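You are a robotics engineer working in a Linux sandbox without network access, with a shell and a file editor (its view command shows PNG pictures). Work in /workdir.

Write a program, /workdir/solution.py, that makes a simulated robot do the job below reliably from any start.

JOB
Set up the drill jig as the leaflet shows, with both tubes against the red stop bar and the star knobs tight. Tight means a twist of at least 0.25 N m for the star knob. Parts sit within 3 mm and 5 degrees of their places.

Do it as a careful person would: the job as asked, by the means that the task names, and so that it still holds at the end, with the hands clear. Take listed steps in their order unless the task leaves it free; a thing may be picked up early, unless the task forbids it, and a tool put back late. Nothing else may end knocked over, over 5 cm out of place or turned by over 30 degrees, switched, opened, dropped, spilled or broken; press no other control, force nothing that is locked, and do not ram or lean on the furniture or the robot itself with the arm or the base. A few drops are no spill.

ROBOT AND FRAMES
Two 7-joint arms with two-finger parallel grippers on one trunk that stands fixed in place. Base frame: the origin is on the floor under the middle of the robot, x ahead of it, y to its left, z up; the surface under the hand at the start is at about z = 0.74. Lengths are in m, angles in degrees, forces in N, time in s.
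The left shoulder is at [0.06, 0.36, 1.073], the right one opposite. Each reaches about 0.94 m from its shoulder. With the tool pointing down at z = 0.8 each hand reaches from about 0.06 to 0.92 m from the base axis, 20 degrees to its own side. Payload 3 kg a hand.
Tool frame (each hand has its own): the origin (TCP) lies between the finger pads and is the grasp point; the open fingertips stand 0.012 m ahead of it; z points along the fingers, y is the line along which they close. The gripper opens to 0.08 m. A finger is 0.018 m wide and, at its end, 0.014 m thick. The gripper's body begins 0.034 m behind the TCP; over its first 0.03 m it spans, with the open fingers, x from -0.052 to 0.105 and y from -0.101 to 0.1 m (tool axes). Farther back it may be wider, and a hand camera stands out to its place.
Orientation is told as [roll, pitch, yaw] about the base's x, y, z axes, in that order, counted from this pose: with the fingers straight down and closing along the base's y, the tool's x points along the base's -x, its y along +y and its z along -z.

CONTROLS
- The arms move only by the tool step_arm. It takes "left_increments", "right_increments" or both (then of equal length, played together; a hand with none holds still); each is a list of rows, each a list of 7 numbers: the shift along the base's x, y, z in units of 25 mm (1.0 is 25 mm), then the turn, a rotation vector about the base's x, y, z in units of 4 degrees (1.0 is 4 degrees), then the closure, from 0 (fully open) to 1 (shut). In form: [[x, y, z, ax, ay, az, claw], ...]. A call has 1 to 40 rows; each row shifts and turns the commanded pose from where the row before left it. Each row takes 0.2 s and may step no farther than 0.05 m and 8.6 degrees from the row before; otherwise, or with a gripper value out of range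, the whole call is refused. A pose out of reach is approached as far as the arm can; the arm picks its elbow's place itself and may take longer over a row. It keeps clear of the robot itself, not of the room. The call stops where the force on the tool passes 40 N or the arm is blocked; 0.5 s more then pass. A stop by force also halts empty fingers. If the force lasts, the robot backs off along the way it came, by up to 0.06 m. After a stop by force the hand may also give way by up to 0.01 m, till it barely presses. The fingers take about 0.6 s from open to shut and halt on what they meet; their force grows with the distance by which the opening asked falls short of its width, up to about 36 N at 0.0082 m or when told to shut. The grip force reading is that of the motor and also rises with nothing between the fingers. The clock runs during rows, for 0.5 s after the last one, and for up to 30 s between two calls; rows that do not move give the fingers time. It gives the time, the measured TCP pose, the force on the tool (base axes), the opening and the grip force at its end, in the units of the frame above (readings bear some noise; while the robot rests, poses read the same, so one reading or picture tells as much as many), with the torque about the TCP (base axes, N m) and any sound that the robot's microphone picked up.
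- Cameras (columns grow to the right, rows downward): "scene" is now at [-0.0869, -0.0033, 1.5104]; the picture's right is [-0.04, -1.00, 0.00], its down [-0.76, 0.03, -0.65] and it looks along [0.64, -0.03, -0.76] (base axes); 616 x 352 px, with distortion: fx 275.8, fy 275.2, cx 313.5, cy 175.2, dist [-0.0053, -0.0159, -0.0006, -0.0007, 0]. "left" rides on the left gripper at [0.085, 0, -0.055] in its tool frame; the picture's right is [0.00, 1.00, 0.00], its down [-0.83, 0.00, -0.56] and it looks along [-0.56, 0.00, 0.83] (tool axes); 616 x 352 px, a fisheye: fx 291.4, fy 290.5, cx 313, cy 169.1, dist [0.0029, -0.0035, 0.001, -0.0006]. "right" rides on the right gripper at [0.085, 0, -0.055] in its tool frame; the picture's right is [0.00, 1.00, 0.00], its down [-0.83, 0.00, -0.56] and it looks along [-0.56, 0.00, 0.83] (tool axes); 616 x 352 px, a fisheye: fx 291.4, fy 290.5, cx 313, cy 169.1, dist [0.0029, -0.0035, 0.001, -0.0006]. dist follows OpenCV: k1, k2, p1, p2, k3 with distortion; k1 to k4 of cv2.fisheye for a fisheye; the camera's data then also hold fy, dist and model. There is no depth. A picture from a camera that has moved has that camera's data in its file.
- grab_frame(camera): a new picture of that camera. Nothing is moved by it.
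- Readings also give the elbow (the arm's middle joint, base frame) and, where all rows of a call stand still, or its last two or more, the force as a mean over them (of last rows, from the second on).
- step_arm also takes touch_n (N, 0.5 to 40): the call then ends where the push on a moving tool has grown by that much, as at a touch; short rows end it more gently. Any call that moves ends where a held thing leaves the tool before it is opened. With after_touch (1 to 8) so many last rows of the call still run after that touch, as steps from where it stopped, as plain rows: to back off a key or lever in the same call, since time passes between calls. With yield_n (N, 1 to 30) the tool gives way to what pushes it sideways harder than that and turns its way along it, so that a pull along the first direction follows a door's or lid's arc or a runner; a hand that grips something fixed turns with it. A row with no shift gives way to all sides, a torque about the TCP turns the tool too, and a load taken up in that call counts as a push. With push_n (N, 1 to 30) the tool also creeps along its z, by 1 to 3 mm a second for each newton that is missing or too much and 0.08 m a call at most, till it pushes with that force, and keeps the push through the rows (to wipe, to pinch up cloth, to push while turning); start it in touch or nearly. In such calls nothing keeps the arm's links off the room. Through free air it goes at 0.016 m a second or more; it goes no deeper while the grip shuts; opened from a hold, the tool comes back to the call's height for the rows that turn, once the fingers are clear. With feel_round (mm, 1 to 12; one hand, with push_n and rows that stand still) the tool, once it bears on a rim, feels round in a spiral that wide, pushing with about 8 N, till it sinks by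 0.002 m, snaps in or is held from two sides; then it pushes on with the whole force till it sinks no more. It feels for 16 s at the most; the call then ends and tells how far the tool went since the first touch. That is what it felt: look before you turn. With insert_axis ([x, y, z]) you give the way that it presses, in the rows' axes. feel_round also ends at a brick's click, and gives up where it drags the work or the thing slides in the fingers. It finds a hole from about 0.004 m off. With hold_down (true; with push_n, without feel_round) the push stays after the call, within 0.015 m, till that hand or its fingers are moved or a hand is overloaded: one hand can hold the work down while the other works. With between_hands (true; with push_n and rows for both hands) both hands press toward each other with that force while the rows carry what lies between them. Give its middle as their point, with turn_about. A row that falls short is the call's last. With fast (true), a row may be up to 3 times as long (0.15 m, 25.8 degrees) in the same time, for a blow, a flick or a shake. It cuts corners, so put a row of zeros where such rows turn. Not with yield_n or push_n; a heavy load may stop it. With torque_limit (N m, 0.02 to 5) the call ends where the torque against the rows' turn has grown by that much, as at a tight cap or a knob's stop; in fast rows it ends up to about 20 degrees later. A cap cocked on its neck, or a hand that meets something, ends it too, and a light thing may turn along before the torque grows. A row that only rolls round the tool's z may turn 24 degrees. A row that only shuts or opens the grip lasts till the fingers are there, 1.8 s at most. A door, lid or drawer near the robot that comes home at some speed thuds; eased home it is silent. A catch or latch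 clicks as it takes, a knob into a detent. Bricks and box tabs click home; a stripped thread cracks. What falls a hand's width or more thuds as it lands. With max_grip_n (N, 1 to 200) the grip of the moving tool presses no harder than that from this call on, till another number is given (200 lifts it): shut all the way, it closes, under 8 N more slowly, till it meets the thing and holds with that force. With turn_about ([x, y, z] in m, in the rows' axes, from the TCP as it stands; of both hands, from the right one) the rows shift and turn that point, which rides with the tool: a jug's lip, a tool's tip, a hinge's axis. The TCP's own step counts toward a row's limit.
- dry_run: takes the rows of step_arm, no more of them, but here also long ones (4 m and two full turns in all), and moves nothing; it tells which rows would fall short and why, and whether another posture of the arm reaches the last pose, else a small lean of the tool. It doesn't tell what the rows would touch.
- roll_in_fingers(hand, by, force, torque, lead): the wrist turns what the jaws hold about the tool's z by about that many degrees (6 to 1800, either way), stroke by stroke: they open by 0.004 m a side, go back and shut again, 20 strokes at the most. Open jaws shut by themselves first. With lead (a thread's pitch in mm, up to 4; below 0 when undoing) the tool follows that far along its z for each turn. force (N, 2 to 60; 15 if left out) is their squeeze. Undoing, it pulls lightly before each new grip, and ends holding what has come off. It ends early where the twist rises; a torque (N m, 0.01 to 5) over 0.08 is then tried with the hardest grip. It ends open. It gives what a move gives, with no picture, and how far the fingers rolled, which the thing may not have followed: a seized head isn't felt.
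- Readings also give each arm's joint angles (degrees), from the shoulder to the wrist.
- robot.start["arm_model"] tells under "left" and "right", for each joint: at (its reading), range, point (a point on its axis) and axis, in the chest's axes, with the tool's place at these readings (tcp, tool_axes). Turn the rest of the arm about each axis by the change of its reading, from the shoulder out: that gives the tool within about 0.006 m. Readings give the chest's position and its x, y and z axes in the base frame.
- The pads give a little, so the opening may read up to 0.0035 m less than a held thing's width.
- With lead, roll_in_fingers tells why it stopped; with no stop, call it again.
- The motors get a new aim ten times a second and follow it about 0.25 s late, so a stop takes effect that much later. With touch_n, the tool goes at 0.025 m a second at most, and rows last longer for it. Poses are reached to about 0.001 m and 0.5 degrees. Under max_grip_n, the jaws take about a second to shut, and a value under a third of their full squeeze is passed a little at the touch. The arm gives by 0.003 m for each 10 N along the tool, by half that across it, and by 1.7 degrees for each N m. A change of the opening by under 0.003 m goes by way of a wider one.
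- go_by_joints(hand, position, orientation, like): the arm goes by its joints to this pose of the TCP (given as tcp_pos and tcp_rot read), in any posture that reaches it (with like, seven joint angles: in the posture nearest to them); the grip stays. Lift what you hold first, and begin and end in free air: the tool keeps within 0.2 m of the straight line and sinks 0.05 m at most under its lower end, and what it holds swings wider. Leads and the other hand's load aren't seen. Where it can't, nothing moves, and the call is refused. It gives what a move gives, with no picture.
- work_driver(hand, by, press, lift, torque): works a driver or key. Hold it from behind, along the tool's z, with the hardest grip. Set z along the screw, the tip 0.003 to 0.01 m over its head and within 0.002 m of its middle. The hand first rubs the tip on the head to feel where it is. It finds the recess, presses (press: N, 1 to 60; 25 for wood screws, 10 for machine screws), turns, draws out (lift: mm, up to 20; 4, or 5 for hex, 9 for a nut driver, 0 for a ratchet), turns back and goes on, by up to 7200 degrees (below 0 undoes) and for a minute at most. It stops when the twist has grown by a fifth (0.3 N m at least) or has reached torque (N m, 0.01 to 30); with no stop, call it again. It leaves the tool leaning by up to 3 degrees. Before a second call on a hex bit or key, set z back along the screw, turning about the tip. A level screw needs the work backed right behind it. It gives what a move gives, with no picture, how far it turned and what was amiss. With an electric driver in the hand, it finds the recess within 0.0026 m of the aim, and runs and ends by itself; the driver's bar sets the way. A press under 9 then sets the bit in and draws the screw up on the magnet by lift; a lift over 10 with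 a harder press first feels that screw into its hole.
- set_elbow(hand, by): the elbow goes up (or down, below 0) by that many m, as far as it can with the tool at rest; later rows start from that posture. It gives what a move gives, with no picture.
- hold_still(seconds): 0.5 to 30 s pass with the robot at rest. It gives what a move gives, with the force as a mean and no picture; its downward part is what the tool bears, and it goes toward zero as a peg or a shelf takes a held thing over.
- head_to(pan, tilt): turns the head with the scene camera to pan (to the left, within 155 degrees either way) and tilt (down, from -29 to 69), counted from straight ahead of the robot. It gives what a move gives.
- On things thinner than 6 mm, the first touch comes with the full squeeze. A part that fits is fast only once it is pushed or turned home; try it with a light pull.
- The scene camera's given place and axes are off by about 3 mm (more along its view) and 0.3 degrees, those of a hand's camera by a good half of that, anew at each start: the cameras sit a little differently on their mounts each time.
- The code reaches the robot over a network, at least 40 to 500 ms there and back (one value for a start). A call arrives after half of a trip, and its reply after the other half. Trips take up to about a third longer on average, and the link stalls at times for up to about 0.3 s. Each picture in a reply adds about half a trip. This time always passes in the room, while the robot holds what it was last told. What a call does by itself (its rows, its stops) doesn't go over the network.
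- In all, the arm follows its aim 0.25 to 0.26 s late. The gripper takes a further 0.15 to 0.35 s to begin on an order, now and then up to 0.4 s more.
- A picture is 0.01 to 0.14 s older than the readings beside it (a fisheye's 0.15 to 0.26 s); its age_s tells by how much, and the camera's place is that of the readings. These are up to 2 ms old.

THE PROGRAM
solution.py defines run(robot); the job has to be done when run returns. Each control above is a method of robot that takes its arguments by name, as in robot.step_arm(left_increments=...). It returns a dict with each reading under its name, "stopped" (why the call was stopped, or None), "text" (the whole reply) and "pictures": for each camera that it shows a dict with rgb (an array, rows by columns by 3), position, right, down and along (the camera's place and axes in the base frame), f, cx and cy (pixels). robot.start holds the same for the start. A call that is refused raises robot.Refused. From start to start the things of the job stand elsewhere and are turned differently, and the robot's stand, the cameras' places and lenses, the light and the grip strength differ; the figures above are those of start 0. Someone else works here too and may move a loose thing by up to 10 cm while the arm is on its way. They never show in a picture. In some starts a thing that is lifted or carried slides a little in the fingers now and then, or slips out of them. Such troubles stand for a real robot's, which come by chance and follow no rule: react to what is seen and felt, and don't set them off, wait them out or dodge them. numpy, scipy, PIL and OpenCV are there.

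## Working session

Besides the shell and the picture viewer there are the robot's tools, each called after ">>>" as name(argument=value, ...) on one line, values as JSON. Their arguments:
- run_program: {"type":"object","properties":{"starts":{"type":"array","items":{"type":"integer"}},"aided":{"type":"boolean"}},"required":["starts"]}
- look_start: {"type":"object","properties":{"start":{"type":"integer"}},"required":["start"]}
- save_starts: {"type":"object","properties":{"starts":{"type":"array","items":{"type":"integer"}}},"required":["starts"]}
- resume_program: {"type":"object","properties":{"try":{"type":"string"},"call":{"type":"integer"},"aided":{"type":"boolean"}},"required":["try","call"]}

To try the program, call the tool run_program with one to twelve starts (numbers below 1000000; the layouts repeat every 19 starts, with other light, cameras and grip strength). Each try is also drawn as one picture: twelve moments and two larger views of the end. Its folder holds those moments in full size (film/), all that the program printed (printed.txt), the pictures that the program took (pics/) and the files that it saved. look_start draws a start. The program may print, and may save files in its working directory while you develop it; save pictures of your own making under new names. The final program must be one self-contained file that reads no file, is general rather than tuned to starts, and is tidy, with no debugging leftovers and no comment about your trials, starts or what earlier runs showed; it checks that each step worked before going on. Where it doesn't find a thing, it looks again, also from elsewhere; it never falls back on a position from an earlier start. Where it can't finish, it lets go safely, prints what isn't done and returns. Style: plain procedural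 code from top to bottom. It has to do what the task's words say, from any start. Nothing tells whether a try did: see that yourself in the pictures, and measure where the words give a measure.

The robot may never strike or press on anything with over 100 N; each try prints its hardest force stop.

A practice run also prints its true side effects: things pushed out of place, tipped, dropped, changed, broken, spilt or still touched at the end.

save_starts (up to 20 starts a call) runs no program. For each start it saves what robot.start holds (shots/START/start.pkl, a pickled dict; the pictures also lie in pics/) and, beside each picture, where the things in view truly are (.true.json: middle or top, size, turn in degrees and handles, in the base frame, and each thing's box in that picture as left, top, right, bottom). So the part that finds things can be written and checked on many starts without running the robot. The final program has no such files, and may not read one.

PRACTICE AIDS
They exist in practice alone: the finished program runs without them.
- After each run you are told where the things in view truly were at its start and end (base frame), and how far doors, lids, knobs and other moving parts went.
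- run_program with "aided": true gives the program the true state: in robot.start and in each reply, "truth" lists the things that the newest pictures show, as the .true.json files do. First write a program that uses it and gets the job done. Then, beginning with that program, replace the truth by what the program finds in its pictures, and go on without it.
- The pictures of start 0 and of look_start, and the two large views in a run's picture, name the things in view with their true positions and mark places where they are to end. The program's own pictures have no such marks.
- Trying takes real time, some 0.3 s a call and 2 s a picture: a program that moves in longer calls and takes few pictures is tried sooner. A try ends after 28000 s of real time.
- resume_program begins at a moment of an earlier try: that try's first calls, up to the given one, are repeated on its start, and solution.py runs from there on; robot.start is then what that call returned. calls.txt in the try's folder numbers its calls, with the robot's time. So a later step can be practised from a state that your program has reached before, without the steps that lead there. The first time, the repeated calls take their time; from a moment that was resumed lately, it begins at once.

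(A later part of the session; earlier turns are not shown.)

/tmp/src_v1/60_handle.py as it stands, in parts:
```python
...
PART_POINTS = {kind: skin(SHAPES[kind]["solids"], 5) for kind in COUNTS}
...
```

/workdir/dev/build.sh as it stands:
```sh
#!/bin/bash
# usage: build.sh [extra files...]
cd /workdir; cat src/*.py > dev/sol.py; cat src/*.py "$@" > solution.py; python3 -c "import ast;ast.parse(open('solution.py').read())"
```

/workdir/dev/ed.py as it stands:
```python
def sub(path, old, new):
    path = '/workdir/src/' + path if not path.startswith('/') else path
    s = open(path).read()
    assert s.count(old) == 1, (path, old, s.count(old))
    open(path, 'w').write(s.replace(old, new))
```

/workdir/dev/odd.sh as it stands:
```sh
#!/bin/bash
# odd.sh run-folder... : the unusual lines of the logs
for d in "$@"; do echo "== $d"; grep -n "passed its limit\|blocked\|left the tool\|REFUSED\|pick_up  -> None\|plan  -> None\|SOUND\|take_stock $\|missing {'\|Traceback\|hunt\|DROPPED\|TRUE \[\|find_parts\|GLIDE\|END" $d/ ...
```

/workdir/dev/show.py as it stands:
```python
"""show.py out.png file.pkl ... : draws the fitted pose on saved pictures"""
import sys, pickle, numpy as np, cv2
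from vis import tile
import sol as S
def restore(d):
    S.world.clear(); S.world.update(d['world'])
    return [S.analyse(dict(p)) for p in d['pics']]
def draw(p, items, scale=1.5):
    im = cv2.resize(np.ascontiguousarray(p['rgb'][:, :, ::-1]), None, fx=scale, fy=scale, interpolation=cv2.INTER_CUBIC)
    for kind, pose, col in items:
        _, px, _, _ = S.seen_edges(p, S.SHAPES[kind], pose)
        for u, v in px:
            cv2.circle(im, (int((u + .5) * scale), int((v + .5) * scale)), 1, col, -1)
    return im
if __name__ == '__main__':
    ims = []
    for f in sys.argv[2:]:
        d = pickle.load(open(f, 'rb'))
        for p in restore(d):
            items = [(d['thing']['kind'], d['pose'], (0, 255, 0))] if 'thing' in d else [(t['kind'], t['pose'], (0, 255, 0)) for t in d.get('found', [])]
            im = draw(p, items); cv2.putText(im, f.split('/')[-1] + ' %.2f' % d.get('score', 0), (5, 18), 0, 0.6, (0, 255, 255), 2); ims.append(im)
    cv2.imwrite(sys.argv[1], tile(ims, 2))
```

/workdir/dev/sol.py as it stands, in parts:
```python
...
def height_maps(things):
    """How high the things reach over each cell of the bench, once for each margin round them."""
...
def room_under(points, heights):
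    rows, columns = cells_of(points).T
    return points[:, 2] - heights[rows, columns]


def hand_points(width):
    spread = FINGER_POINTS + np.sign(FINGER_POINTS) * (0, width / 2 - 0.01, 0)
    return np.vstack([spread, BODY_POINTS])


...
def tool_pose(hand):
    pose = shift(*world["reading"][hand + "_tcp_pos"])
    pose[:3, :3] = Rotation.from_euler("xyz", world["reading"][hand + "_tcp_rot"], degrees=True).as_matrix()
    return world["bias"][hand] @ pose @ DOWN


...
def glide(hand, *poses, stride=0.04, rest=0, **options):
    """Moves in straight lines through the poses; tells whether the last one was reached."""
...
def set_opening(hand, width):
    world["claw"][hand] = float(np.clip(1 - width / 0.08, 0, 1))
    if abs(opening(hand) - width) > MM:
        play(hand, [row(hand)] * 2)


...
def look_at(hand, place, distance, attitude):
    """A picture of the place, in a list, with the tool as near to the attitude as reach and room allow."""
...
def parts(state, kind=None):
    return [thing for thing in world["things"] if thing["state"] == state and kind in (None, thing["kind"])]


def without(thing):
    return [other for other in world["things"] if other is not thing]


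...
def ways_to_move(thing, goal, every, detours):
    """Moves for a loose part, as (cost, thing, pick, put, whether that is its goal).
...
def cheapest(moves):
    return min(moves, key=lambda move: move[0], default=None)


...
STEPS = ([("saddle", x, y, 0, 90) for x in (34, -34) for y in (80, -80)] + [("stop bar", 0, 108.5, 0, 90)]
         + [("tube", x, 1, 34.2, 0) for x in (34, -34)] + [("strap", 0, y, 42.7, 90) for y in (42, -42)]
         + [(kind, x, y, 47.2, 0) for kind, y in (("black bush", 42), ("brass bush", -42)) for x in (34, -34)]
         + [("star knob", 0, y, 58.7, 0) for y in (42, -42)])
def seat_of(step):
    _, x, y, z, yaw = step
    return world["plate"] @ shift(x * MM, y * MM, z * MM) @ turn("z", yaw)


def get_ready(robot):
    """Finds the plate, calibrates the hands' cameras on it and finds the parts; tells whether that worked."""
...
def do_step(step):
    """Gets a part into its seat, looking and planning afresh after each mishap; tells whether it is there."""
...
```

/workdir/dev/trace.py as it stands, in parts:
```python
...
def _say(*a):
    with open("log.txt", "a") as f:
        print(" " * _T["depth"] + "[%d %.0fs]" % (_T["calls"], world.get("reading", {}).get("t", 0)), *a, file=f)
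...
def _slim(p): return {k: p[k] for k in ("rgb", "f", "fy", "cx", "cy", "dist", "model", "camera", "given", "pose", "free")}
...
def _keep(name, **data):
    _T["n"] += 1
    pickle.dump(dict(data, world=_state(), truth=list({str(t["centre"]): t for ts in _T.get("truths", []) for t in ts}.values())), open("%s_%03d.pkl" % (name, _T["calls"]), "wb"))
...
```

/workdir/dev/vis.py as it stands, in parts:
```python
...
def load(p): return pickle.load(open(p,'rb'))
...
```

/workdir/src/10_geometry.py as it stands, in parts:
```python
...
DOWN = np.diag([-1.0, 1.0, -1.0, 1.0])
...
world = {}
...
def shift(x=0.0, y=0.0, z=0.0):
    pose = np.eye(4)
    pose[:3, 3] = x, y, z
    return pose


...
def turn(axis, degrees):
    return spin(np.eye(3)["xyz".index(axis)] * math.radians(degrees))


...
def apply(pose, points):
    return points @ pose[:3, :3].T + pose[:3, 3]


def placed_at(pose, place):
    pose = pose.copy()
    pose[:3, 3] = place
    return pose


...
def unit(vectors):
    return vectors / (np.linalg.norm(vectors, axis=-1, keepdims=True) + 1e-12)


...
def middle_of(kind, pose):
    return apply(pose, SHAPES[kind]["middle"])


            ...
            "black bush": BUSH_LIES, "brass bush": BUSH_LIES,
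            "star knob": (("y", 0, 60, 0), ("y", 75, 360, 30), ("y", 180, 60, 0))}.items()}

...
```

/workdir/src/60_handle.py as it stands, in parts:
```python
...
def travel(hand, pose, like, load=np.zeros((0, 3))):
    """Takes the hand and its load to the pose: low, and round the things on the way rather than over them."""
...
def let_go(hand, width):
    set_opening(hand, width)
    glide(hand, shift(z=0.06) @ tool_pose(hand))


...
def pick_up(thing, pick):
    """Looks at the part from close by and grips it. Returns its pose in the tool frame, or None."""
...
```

```bash
cd /workdir; W=190 N=34 dev/odd.sh runs/020_start32; grep -n "do_step ((stop bar" runs/020_start52/log.txt; sed -n '/do_step ((stop bar/,$p' runs/020_start52/log.txt | grep -v "dry_run\|move_part\|carry\|put_in\|find_again\|:looseP.*\]$" | cut -c1-220 | head -50
```

```text
== runs/020_start32
8:[49 104s] take_stock 
35:    [154 326s] DROPPED at row 23 LP[31.6, 83.4, 86.5][5, 5, -176] F[-0.7, 0.1, -0.8] op0.0 g28
41:  [169 352s] find_parts () []
42:  [169 352s] TRUE [0.657, 0.214, 0.768] tilt 90 yaw 74.0 err []
43:  [169 352s] take_stock 
59:  [300 593s] missing {'saddle': 1}
69:   [328 661s] step_arm {'touch_n': 6} LP[35.5, 79.2, 35.7][0, 0, -180] F[-0.9, 0.5, 1.1] op23.7 g40 STOP stopped in row 2 (left hand): the force on the tool passed its limit at 45 N (the 
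71:   [335 671s] step_arm {} LP[36.3, 80.1, 36.0][0, 0, 180] F[-1.0, -0.1, 1.4] op23.7 g40 STOP stopped in row 1 (left hand): the force on the tool passed its limit at 40 N (the readings are
90:   [370 748s] step_arm {'touch_n': 6} LP[35.9, 79.7, 35.7][-1, 0, 180] F[-0.5, 1.5, 1.6] op23.8 g40 STOP stopped in row 2 (left hand): the force on the tool passed its limit at 41 N (the 
92:   [377 757s] step_arm {} LP[35.7, 79.8, 35.8][0, 1, -180] F[-1.2, 0.1, 2.2] op23.8 g40 STOP stopped in row 1 (left hand): the force on the tool passed its limit at 43 N (the readings are
111:   [416 838s] step_arm {'touch_n': 6} LP[37.4, 79.1, 35.8][-1, 0, 180] F[-1.1, 1.1, 0.9] op23.9 g40 STOP stopped in row 2 (left hand): the force on the tool passed its limit at 46 N (the
113:   [421 846s] step_arm {} LP[37.1, 78.7, 36.0][0, 1, 180] F[-1.7, 1.0, 0.3] op23.9 g40 STOP stopped in row 1 (left hand): the force on the tool passed its limit at 41 N (the readings are
132:   [456 923s] step_arm {'touch_n': 6} LP[36.3, 79.5, 36.0][0, 0, -180] F[-0.7, 1.2, 1.4] op23.5 g40 STOP stopped in row 2 (left hand): the force on the tool passed its limit at 42 N (the
134:   [462 931s] step_arm {} LP[37.1, 79.5, 36.0][0, 0, 180] F[-0.7, 0.1, 1.5] op23.5 g40 STOP stopped in row 1 (left hand): the force on the tool passed its limit at 40 N (the readings are
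155:   [505 1018s] step_arm {} LP[35.4, 79.4, 35.8][0, 0, 180] F[-1.0, -0.2, 0.9] op23.9 g40 STOP stopped in row 1 (left hand): the force on the tool passed its limit at 42 N (the readings a
174:   [540 1095s] step_arm {'touch_n': 6} LP[35.4, 79.5, 35.8][0, 0, -180] F[0.0, 1.1, 1.0] op24.1 g40 STOP stopped in row 2 (left hand): the force on the tool passed its limit at 41 N (the
176:   [547 1104s] step_arm {} LP[36.5, 80.3, 35.9][0, 0, 180] F[-0.1, 0.7, 0.6] op24.1 g40 STOP stopped in row 1 (left hand): the force on the tool passed its limit at 42 N (the readings ar
197:   [591 1193s] step_arm {'touch_n': 6} LP[35.8, 79.7, 35.9][0, 0, 180] F[-0.9, 0.2, 1.6] op23.7 g40 STOP stopped in row 2 (left hand): the force on the tool passed its limit at 44 N (the
198:   [592 1198s] step_arm {'push_n': 15, 'feel_round': 4} LP[38.7, 77.8, 35.8][-1, 0, -180] F[-0.6, 1.2, 1.4] op23.7 g40 STOP stopped in row 8 (left hand): the force on the tool passed its
215:   [621 1252s] step_arm {} LP[35.4, 80.2, 35.7][-1, 0, -180] F[-1.6, 0.4, 2.4] op23.9 g40 STOP stopped in row 1 (left hand): the force on the tool passed its limit at 44 N (the readings 
218:   [627 1261s] step_arm {} LP[35.9, 80.7, 35.9][0, 0, -180] F[-2.7, 0.5, 4.2] op23.9 g40 STOP stopped in row 1 (left hand): the force on the tool passed its limit at 43 N (the readings a
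237:   [664 1340s] step_arm {'touch_n': 6} LP[35.5, 80.1, 35.7][0, 0, -180] F[-0.3, 0.6, 1.7] op24.1 g40 STOP stopped in row 2 (left hand): the force on the tool passed its limit at 46 N (th
239:   [672 1350s] step_arm {'touch_n': 6} LP[35.1, 80.0, 35.8][0, 0, 180] F[-1.9, 0.7, 1.5] op24.1 g40 STOP stopped in row 2 (left hand): the force on the tool passed its limit at 43 N (the
257:   [704 1424s] step_arm {'touch_n': 6} LP[35.8, 79.5, 35.8][0, 0, -180] F[-0.1, 1.3, 1.5] op24.3 g40 STOP stopped in row 2 (left hand): the force on the tool passed its limit at 44 N (th
259:   [711 1433s] step_arm {} LP[36.5, 79.5, 35.8][0, 0, 180] F[-0.3, 0.3, 1.1] op24.3 g40 STOP stopped in row 1 (left hand): the force on the tool passed its limit at 43 N (the readings ar
273:  [726 1474s] pick_up  -> None 
276:  [738 1495s] find_parts (saddle:looseP[443.4, 53.3, 740.1][0, 0, 126]) ['0.78']
277:  [738 1495s] TRUE [0.444, 0.053, 0.755] tilt 0 yaw -54.0 err [0.7]
278:  [738 1495s] take_stock 
294:  [869 1734s] missing {'saddle': 1}
334:    [946 1905s] DROPPED at row 15 LP[-17.4, 237.9, 98.0][-9, 4, -49] F[-0.2, 0.5, -0.4] op0.0 g21
339:  [961 1928s] find_parts (saddle:looseP[601.5, 337.7, 740.1][0, 0, 131]) ['0.78']
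340:  [961 1928s] TRUE [0.602, 0.337, 0.755] tilt 0 yaw 131.0 err [0.9]
341:  [961 1928s] take_stock 
107:[233 450s] do_step ((stop bar, 0, 108, 0, 90))
[233 450s] do_step ((stop bar, 0, 108, 0, 90))
 [233 450s] plan  -> (2.25, stop bar:looseP[773.6, 105.0, 740.0][0, 0, 20], {left c2.3 w16/36 P[773.6, 105.0, 782.0][0, 0, -70]}, {left c0.0 w16/23 P[619.6, 207.1, 797.9][0, 0, 180]}, True) 
   [237 457s] refit stop bar 1 moved [ 0.7  0.6 -0. ] [ 0.  -0.   0.3] score 1.03 P[774.3, 105.6, 740.0][0, 0, 20]
   [242 471s] step_arm {'touch_n': 5} LP[154.9, 6.5, 25.1][0, 0, -70] F[0.8, -0.5, -0.1] op35.5 g0  
  [244 475s] pick_up  -> P[-0.4, 0.0, 42.1][-180, 0, -90] 
   [245 475s] TRUE in hand stop bar [ 1.7  0.1 -0.7] tilt 1 yaw 20.0 op15.9
    [250 486s] DROPPED at row 18 LP[39.3, 144.2, 126.6][0, 16, -152] F[0.2, 0.0, 0.8] op0.0 g27
  [264 508s] refit stop bar 3 moved [-0.3  1.   0.1] [-0.   0.   1.1] score 0.26 P[619.3, 208.1, 756.0][0, 0, 91]
  [264 508s] TRUE [0.691, 0.272, 0.759] tilt 87 yaw 90.0 err [11.4]
 [264 508s] plan  -> (19.1, stop bar:looseP[715.2, 279.2, 748.0][161, 90, 0], {left c4.6 w44/64 P[686.7, 294.0, 756.2][0, 45, 109]}, {left c4.3 w44/52 P[500.0, 353.9, 816.5][-26, -42, -102]}, False) cpu4
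   [268 521s] refit stop bar 1 moved [-5.1 -2.   0. ] [-0.  -0.  -5.5] score 0.60 P[710.1, 277.2, 748.0][167, 90, 0]
  [268 521s] pick_up  -> None 
  [280 540s] refit stop bar 3 moved [ 0.9 -2.5 -3.4] [ 0.  -0.   0.1] score 0.26 P[620.5, 204.5, 752.5][0, 0, 90]
  [280 540s] TRUE [0.691, 0.272, 0.759] tilt 87 yaw 90.0 err [11.2]
 [280 540s] plan  -> (18.7, stop bar:looseP[714.0, 277.5, 748.0][163, 90, 0], {left c5.6 w44/64 P[691.8, 273.9, 756.2][0, 45, 107]}, {left c3.0 w44/52 P[494.4, 357.1, 797.5][-26, -42, -102]}, False) cpu4
   [284 556s] refit stop bar 1 moved [-2.4  0.9  0. ] [ 0.   0.  -1.6] score 0.57 P[711.6, 278.4, 748.0][164, 90, 0]
  [284 556s] pick_up  -> None 
  [296 577s] refit stop bar 3 moved [ 0.9 -2.9 -3.4] [-0.  -0.   0.2] score 0.26 P[620.5, 204.1, 752.5][0, 0, 90]
  [296 577s] TRUE [0.691, 0.272, 0.759] tilt 87 yaw 90.0 err [11.2]
  [296 577s] take_stock 
  [339 638s] take_stock  -> None cpu14
  [339 638s] missing {}
 [339 638s] plan  -> (18.7, stop bar:looseP[715.5, 279.1, 748.0][160, 90, 0], {left c5.6 w44/58 P[693.5, 274.6, 756.2][0, 45, 110]}, {left c3.0 w44/52 P[494.4, 357.1, 797.5][-26, -42, -102]}, False) cpu4
   [344 664s] refit stop bar 1 moved [-5.1 -2.6  0. ] [ 0.  -0.  -5.4] score 0.60 P[710.5, 276.5, 748.0][166, 90, 0]
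   [355 686s] step_arm {'touch_n': 5} LP[68.6, 175.2, 0.6][0, 45, 104] F[-0.1, -0.4, 0.4] op58.6 g0  
  [357 689s] pick_up  -> P[-4.2, -22.2, 8.0][90, -45, 180] 
   [358 689s] TRUE in hand stop bar [ 7.2 -0.1 -8.3] tilt 87 yaw 90.0 op45.3
   [364 703s] TRUE in hand stop bar [ 5.7 -0.2 -7.4] tilt 109 yaw 57.0 op44.9
   [365 706s] step_arm {'touch_n': 4} LP[-125.9, 257.6, 41.2][-26, -42, -102] F[0.5, 0.8, -0.5] op44.9 g34 STOP stopped in row 9 (left hand): touch 
  [365 706s] set_down  -> {left c3.0 w44/52 P[494.4, 357.1, 797.5][-26, -42, -102]} 
  [369 711s] refit stop bar 1 moved [ 2.1  5.1 -0. ] [-0.  -0.  -4.3] score 0.20 P[473.3, 366.2, 801.6][-109, 0, -124]
  [381 731s] TRUE [0.464, 0.323, 0.748] tilt 90 yaw 179.0 err [1.8]
 [381 731s] plan  -> (16.3, stop bar:looseP[442.8, 329.5, 748.0][22, 90, 0], {left c2.7 w44/64 P[464.3, 323.4, 756.9][0, -30, -112]}, {left c3.4 w44/52 P[494.5, 343.2, 796.6][-34, 55, -89]}, False) cpu5
   [385 746s] refit stop bar 1 moved [-0.7 -0.4  0. ] [-0.  -0.   0.3] score 0.86 P[442.1, 329.2, 748.0][21, 90, 0]
   [391 760s] step_arm {'touch_n': 5} LP[-156.5, 223.2, 11.9][0, -30, -111] F[-0.4, -0.8, -0.4] op65.0 g0 STOP stopped in row 12 (left hand): touch 
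  [392 761s] pick_up  -> None 
  [405 782s] TRUE [0.476, 0.383, 0.748] tilt 90 yaw 158.0 err [1.2]
 [405 782s] take_stock 
 [448 847s] take_stock  -> None cpu14
 [448 847s] missing {}
 [448 847s] plan  -> (18.6, stop bar:looseP[455.0, 389.5, 748.0][22, 90, 0], {left c3.1 w44/74 P[475.7, 383.5, 756.9][0, -30, -92]}, {left c3.4 w44/52 P[494.5, 343.2, 796.6][-34, 55, -89]}, False) cpu5
   [453 873s] refit stop bar 1 moved [-0.3  0.2  0. ] [-0.  -0.  -0.3] score 0.89 P[454.7, 389.8, 748.0][22, 90, 0]
   [458 886s] step_arm {'touch_n': 5} LP[-143.7, 285.0, 1.2][0, -30, -92] F[0.2, 0.0, 0.6] op74.8 g0  
  [461 896s] pick_up  -> P[2.4, -22.2, 8.9][-90, -60, 0] 
   [462 896s] TRUE in hand stop bar [ 1.3 -0.4 -0.2] tilt 90 yaw -25.0 op44.5
   [465 904s] TRUE in hand stop bar [ 1.8 -0.1 -0.3] tilt 110 yaw -60.0 op44.5
   [466 907s] step_arm {'touch_n': 4} LP[-125.5, 242.9, 39.6][-34, 55, -89] F[0.6, 0.2, -0.4] op44.5 g36 STOP stopped in row 9 (left hand): touch 
  [466 907s] set_down  -> {left c3.4 w44/52 P[494.5, 343.2, 796.6][-34, 55, -89]} 
  [470 911s] refit stop bar 1 moved [-4.2  0.1 -0. ] [ 0.   0.  -9.3] score 0.19 P[466.9, 340.1, 801.6][109, 0, 111]
  [482 929s] TRUE [0.461, 0.39, 0.748] tilt 90 yaw 109.0 err [3.7]
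```

```bash
cd /workdir && W=150 N=70 dev/odd.sh runs/020_start34 | grep -v "take_stock"; sed -n '/do_step ((stop bar/,$p' runs/020_start35/log.txt | grep  "DROPPED\|TRUE\|touch\|limit" | cut -c1-160 | head -24; cd dev; OMP_NUM_THREADS=1 python3 show.py ../my/s1.png ../runs/020_start52/refit_{369,470}.pkl ../runs/020_start32/find_169.pkl ../runs/020_start52/find_264.pkl
```

```text
== runs/020_start34
80:    [188 399s] DROPPED at row 14 LP[-136.3, -54.9, 97.1][-6, -17, -61] F[0.4, -0.1, -1.0] op0.0 g18
85:  [203 424s] find_parts (saddle:looseP[485.6, -34.5, 752.4][36, 90, 0]) ['0.78']
86:  [203 424s] TRUE [0.498, -0.043, 0.752] tilt 90 yaw 144.0 err [0.6]
101:  [243 508s] find_parts (saddle:looseP[458.3, -19.3, 740.4][0, 0, 120]) ['0.81']
102:  [243 508s] TRUE [0.459, -0.019, 0.755] tilt 0 yaw -60.0 err [0.9]
116:   [270 569s] step_arm {'push_n': 15, 'feel_round': 4} RP[-35.5, -79.9, 17.1][0, 0, -1] F[0.3, 0.0, -0.5] op23.7 g24 STOP stopped in row 8 (right 
161:    [351 743s] DROPPED at row 6 RP[7.9, -285.0, 87.8][-9, 0, 90] F[0.3, 0.0, -0.1] op0.0 g18
166:  [366 766s] find_parts (tube:looseP[620.5, -233.1, 779.9][1, 0, 0]) ['0.84']
167:  [366 766s] TRUE [0.621, -0.233, 0.779] tilt 11 yaw -90.0 err [1.0]
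223:    [472 995s] DROPPED at row 10 LP[-91.0, 67.5, 96.5][-11, -6, -26] F[-0.7, -0.5, -0.1] op0.2 g19
228:  [487 1019s] find_parts (black bush:looseP[526.8, 111.3, 740.4][0, 0, -1]) ['0.83']
229:  [487 1019s] TRUE [0.528, 0.111, 0.751] tilt 0 yaw -129.0 err [1.5]
253:    [537 1131s] DROPPED at row 5 LP[-81.2, 59.0, 100.4][7, 12, 173] F[-0.9, -1.1, -0.1] op0.1 g15
259:  [552 1159s] find_parts (black bush:looseP[488.6, 28.1, 749.6][-26, 90, 0]) ['0.73']
260:  [552 1159s] TRUE [0.5, 0.033, 0.749] tilt 90 yaw -64.0 err [1.2]
338:    [715 1491s] DROPPED at row 6 RP[-211.2, -177.4, 105.7][-2, -4, 67] F[-0.4, -0.6, 0.0] op0.0 g18
343:  [730 1513s] find_parts () []
344:  [730 1513s] TRUE [0.491, 0.067, 0.754] tilt 67 yaw -99.0 err []
348:  [861 1729s] missing {'star knob': 1}
371: [904 2000s] plan  -> None 
374: [1036 2218s] missing {'star knob': 1}
375: [1036 2218s] plan  -> None 
378: [1166 2443s] missing {'star knob': 1}
379: [1166 2443s] plan  -> None 
381:[1168 2450s] END
   [282 479s] step_arm {'touch_n': 5} LP[66.9, 230.1, 24.6][0, 0, -19] F[0.0, 1.7, 0.3] op36.3 g0  
   [285 483s] TRUE in hand stop bar [-1.3 -0.1 -0.9] tilt 0 yaw 71.0 op15.6
    [290 492s] DROPPED at row 10 LP[39.6, 178.5, 112.4][11, 2, -11] F[0.4, 0.0, -0.6] op0.0 g28
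  [305 510s] TRUE [0.667, 0.213, 0.748] tilt 90 yaw 158.0 err [1.0]
   [316 536s] step_arm {'touch_n': 5} LP[43.8, 213.7, 1.2][0, -30, -10] F[0.8, 0.4, 0.7] op64.1 g0  
   [318 539s] TRUE in hand stop bar [-1.7 -0.1  0. ] tilt 90 yaw 1.0 op44.7
   [321 546s] TRUE in hand stop bar [-1.5  0.6 -0.5] tilt 109 yaw 120.0 op44.7
   [322 549s] step_arm {'touch_n': 4} LP[-104.5, 257.1, 41.9][-34, 55, -89] F[0.8, 0.8, 0.3] op44.7 g35 STOP stopped in row 8 (left hand): touch 
  [338 568s] TRUE [0.484, 0.308, 0.748] tilt 90 yaw -74.0 err [0.7]
   [349 594s] step_arm {'touch_n': 5} LP[-136.8, 309.0, 0.6][0, -30, -86] F[-1.3, -0.1, -0.5] op64.7 g0  
   [351 597s] TRUE in hand stop bar [ 1.   0.  -0.6] tilt 90 yaw -155.0 op44.7
   [354 604s] TRUE in hand stop bar [ 1.4 -0.3 -0.5] tilt 109 yaw 120.0 op44.7
   [355 607s] step_arm {'touch_n': 4} LP[-105.3, 256.3, 39.8][-34, 55, -89] F[0.5, 0.3, -0.8] op44.7 g35 STOP stopped in row 9 (left hand): touch 
  [371 626s] TRUE [0.492, 0.295, 0.748] tilt 90 yaw -86.0 err []
   [424 720s] step_arm {'touch_n': 5} LP[-129.0, 294.8, 1.5][0, -30, -99] F[0.0, -0.9, -0.2] op64.5 g0  
   [427 724s] TRUE in hand stop bar [ 1.6  0.3 -1.2] tilt 90 yaw 105.0 op44.6
   [430 732s] TRUE in hand stop bar [ 1.4 -0.1 -0.8] tilt 108 yaw 120.0 op44.6
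   [431 734s] step_arm {'touch_n': 4} LP[-105.9, 258.0, 39.2][-34, 55, -89] F[-0.3, -0.4, 0.8] op44.6 g34 STOP stopped in row 9 (left hand): touch 
  [447 753s] TRUE [0.487, 0.296, 0.748] tilt 90 yaw -14.0 err [2.2]
   [457 780s] step_arm {'touch_n': 5} LP[-133.7, 297.0, 1.0][0, -30, -103] F[-0.8, -0.2, 0.1] op64.7 g0  
   [459 782s] TRUE in hand stop bar [ 1.6  0.3 -0.7] tilt 90 yaw -98.0 op44.9
   [462 790s] TRUE in hand stop bar [1.  0.3 0. ] tilt 108 yaw 120.0 op44.9
   [463 792s] step_arm {'touch_n': 4} LP[-104.1, 256.7, 39.6][-34, 55, -89] F[0.2, -0.5, -0.8] op44.9 g35 STOP stopped in row 8 (left hand): touch 
  [479 812s] TRUE [0.485, 0.307, 0.748] tilt 90 yaw 5.0 err [1.0]
```

View /workdir/my/s1.png

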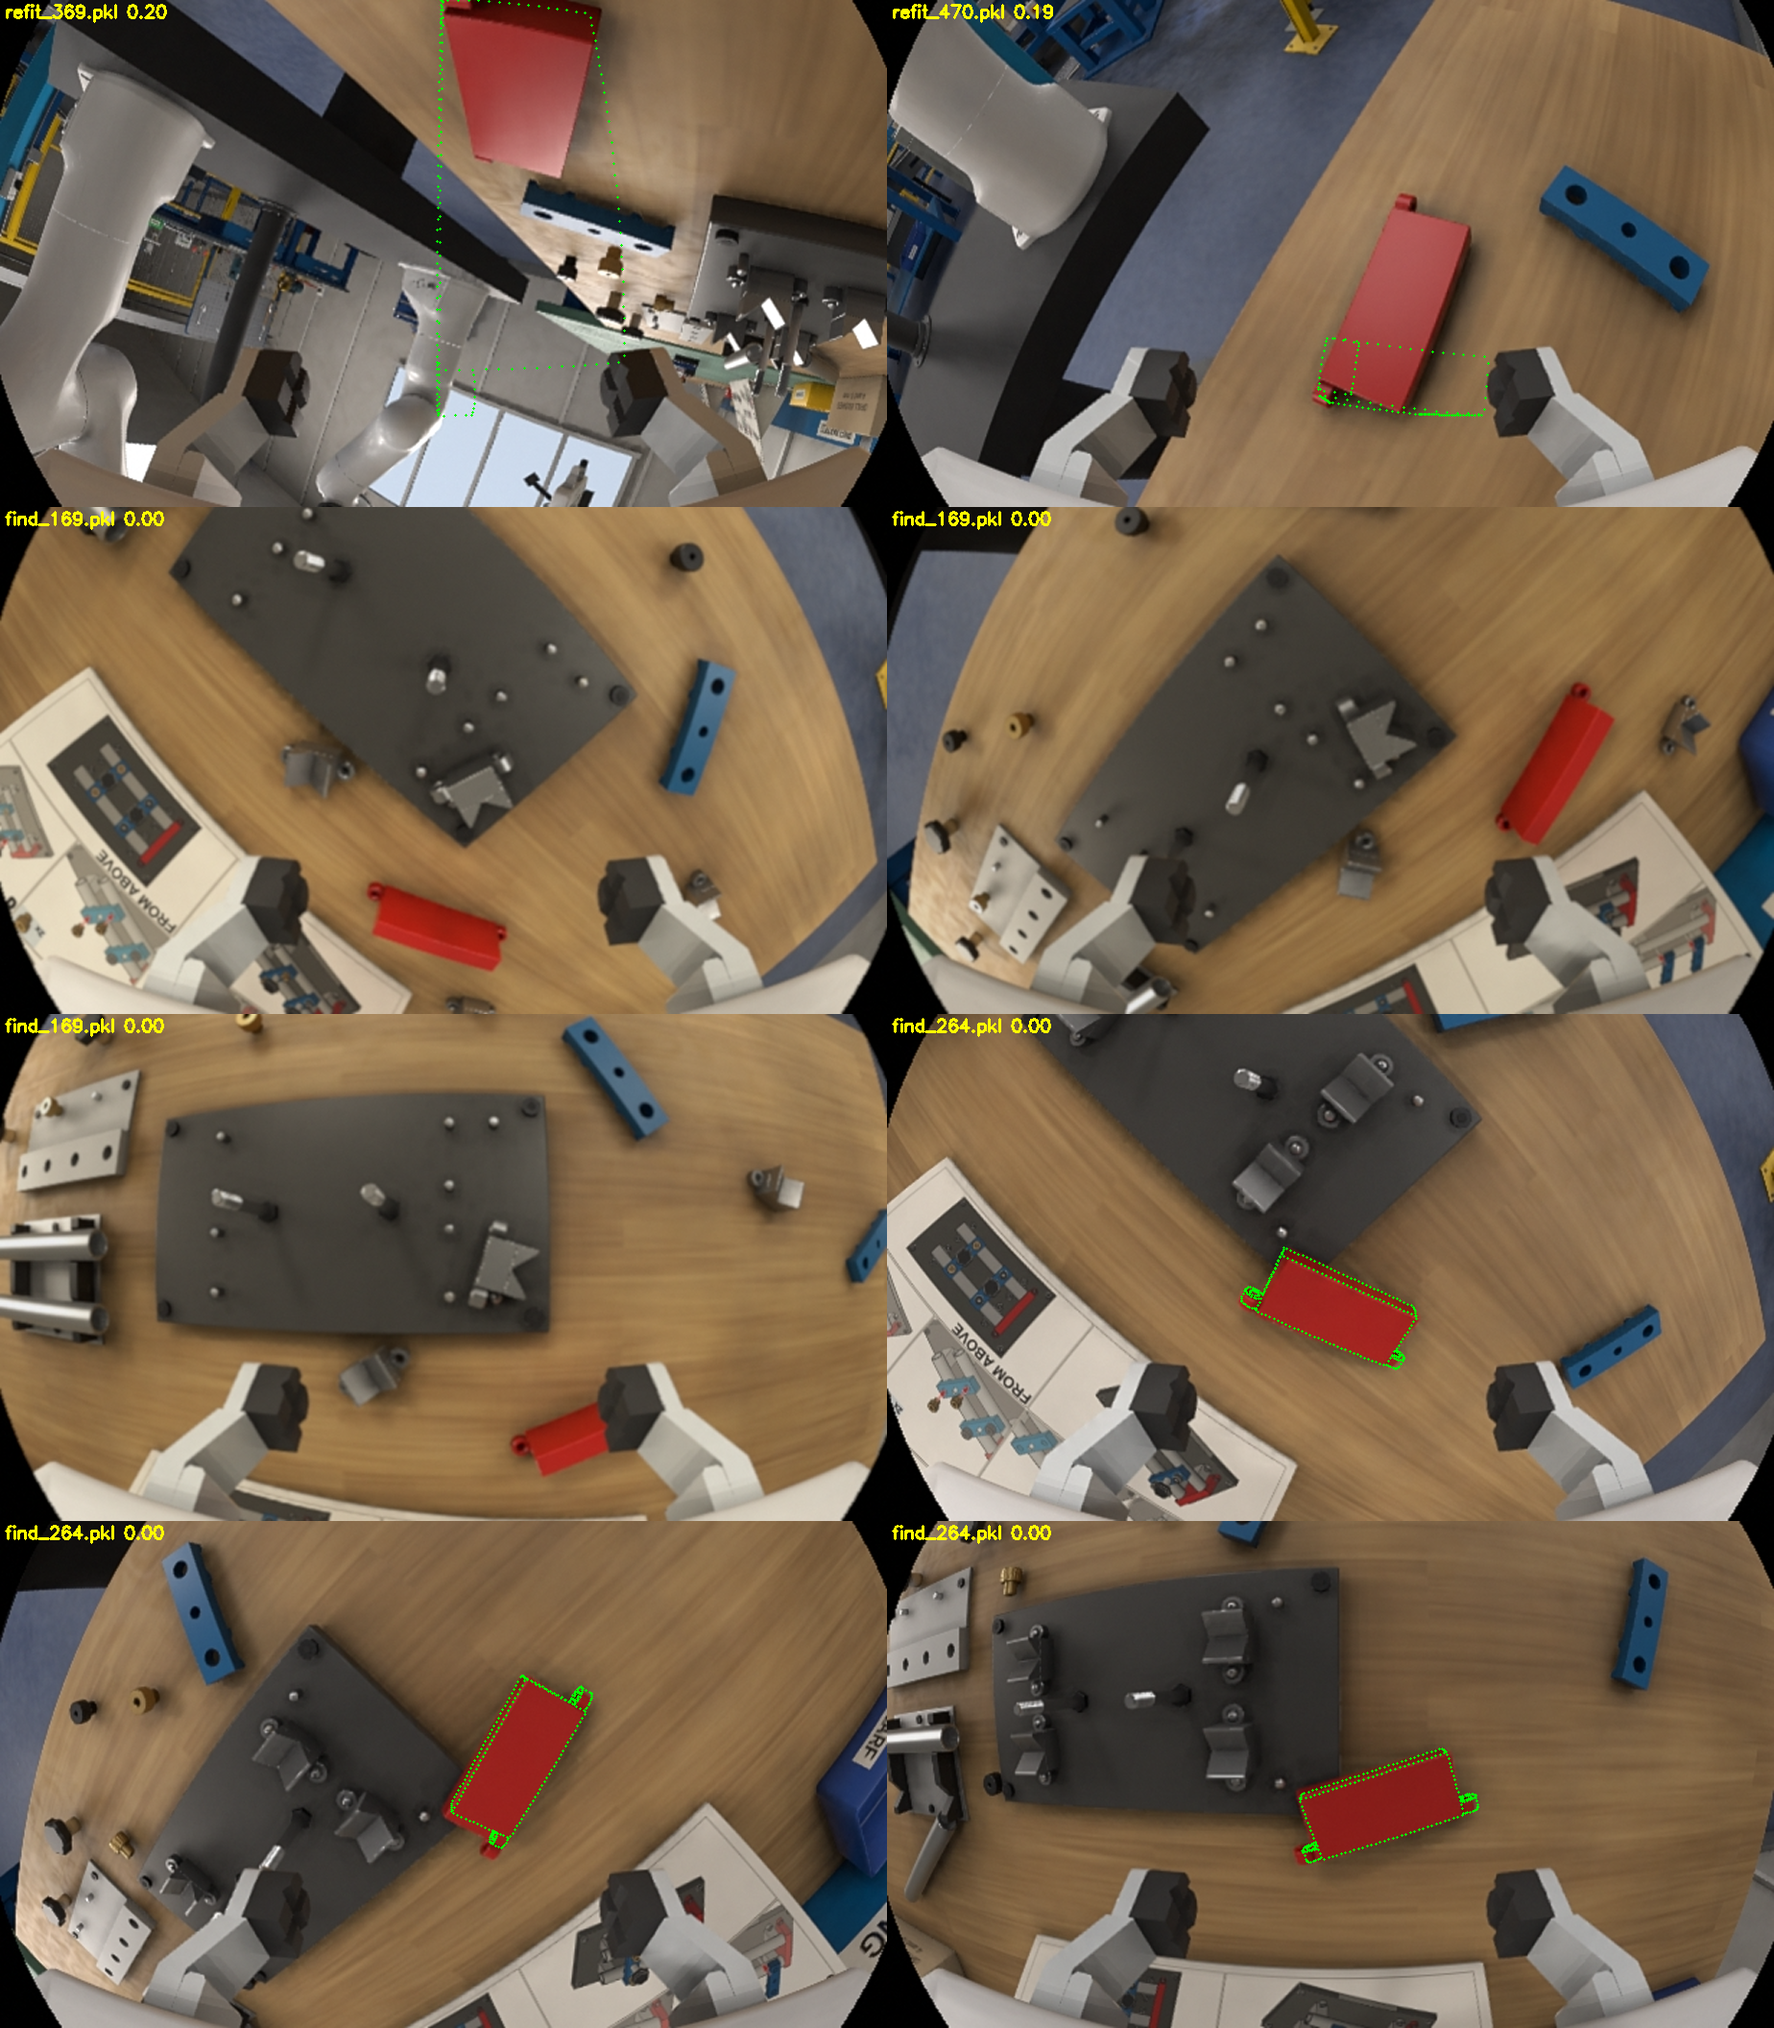

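```bash
cd /workdir/dev && python3 - <<'EOF'
from ed import sub
sub('60_handle.py', '''    set_opening(hand, width)
    glide(hand, shift(z=0.06) @ tool_pose(hand))
''', '''    """Opens the fingers and lifts them, at first along their own faces so as not to drag the part."""
    set_opening(hand, width)
    here = tool_pose(hand)
    up = unit(np.array([0, 0, 1]) - here[2, 1] * here[:3, 1])
    glide(hand, shift(*0.06 * up) @ here)
''')
sub('60_handle.py', 'Opens the fingers and lifts them, at first along their own faces so as not to drag the part.', 'Opens the fingers and lifts them along their own faces, so that they don\'t drag the part.')
sub('10_geometry.py', '("y", 75, 360, 30)', '("y", 68, 360, 30)')
EOF
cat > gather.py <<'EOF'


# ======================================================================== gathers drop scenes
def run(robot):
    get_ready(robot)
    rng = np.random.default_rng(int(abs(world["mount"]["left"][0, 3]) * 1e9))
    k = GATHER[round(world["plate"][0, 3] * 20) * 10 + round(world["plate"][1, 3] * 20)]
    for step in STEPS[:k]:
        if not do_step(step): break
    for step in STEPS[k:k + 8]:
        kind = step[0]
        world["maps"] = height_maps(world["things"])
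        moves = [m for th in parts("loose", kind) for m in ways_to_move(th, seat_of(step), True, False)]
        if not moves: continue
        _, thing, pick, put, _ = cheapest(moves)
        held = pick_up(thing, pick); hand = pick["hand"]
        world["things"] = without(thing); world["maps"] = height_maps(world["things"])
        if held is None: continue
        xy = rng.uniform((-0.105, -0.16), (0.105, 0.16))
        tool = placed_at(turn("z", rng.uniform(-40, 40)) @ put["tool"] @ turn("y", rng.uniform(-15, 15)) @ turn("x", rng.uniform(-10, 10)), apply(world["plate"], np.r_[xy, 0.0]))
        pts = apply(tool, np.vstack([apply(held, PART_POINTS[kind]), hand_points(0.08)]))
        tool = shift(z=0.018 - room_under(pts, world["maps"][-1]).min()) @ tool
        if not travel(hand, tool, None, apply(held, PART_POINTS[kind])): _say("no travel")
        where = tool_pose(hand) @ held
        set_opening(hand, 0.08); glide(hand, shift(z=0.05) @ tool_pose(hand))
        place = middle_of(kind, where); hand = "left" if place[1] > 0 else "right"
        place = np.r_[place[:2], world["table"] + 0.02]
        pictures = [p for yaw in (45, -45, 0) for p in look_at(hand, place, 0.26, turn("z", yaw) @ turn("y", 15 if yaw else 35) @ DOWN)]
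        _keep("drop", pics=[_slim(p) for p in pictures], kind=kind, place=place)
    _say("END")
EOF
python3 - <<'EOF'
import pickle,glob
for f in sorted(glob.glob('/workdir/runs/01[78]_*/world_00*')+glob.glob('/workdir/runs/020_*/world_00*')):
    w=pickle.load(open(f,'rb')); p=w['plate']; print(f.split('/')[3], round(p[0,3]*20)*10+round(p[1,3]*20), end='; ')
EOF
```

```text
017_start38 120; 017_start50 110; 018_start21 150; 018_start23 120; 018_start27 91; 018_start31 110; 018_start41 91; 018_start44 133; 020_start32 122; 020_start34 121; 020_start35 120; 020_start52 122; 
```

```bash
cd /workdir/dev && (echo; echo "GATHER = {150: 0, 133: 0, 110: 9, 91: 7, 121: 4, 120: 10, 122: 0}"; cat gather.py) > /tmp/gather.py && ./build.sh dev/trace.py /tmp/gather.py
```

```text
(no output)
```

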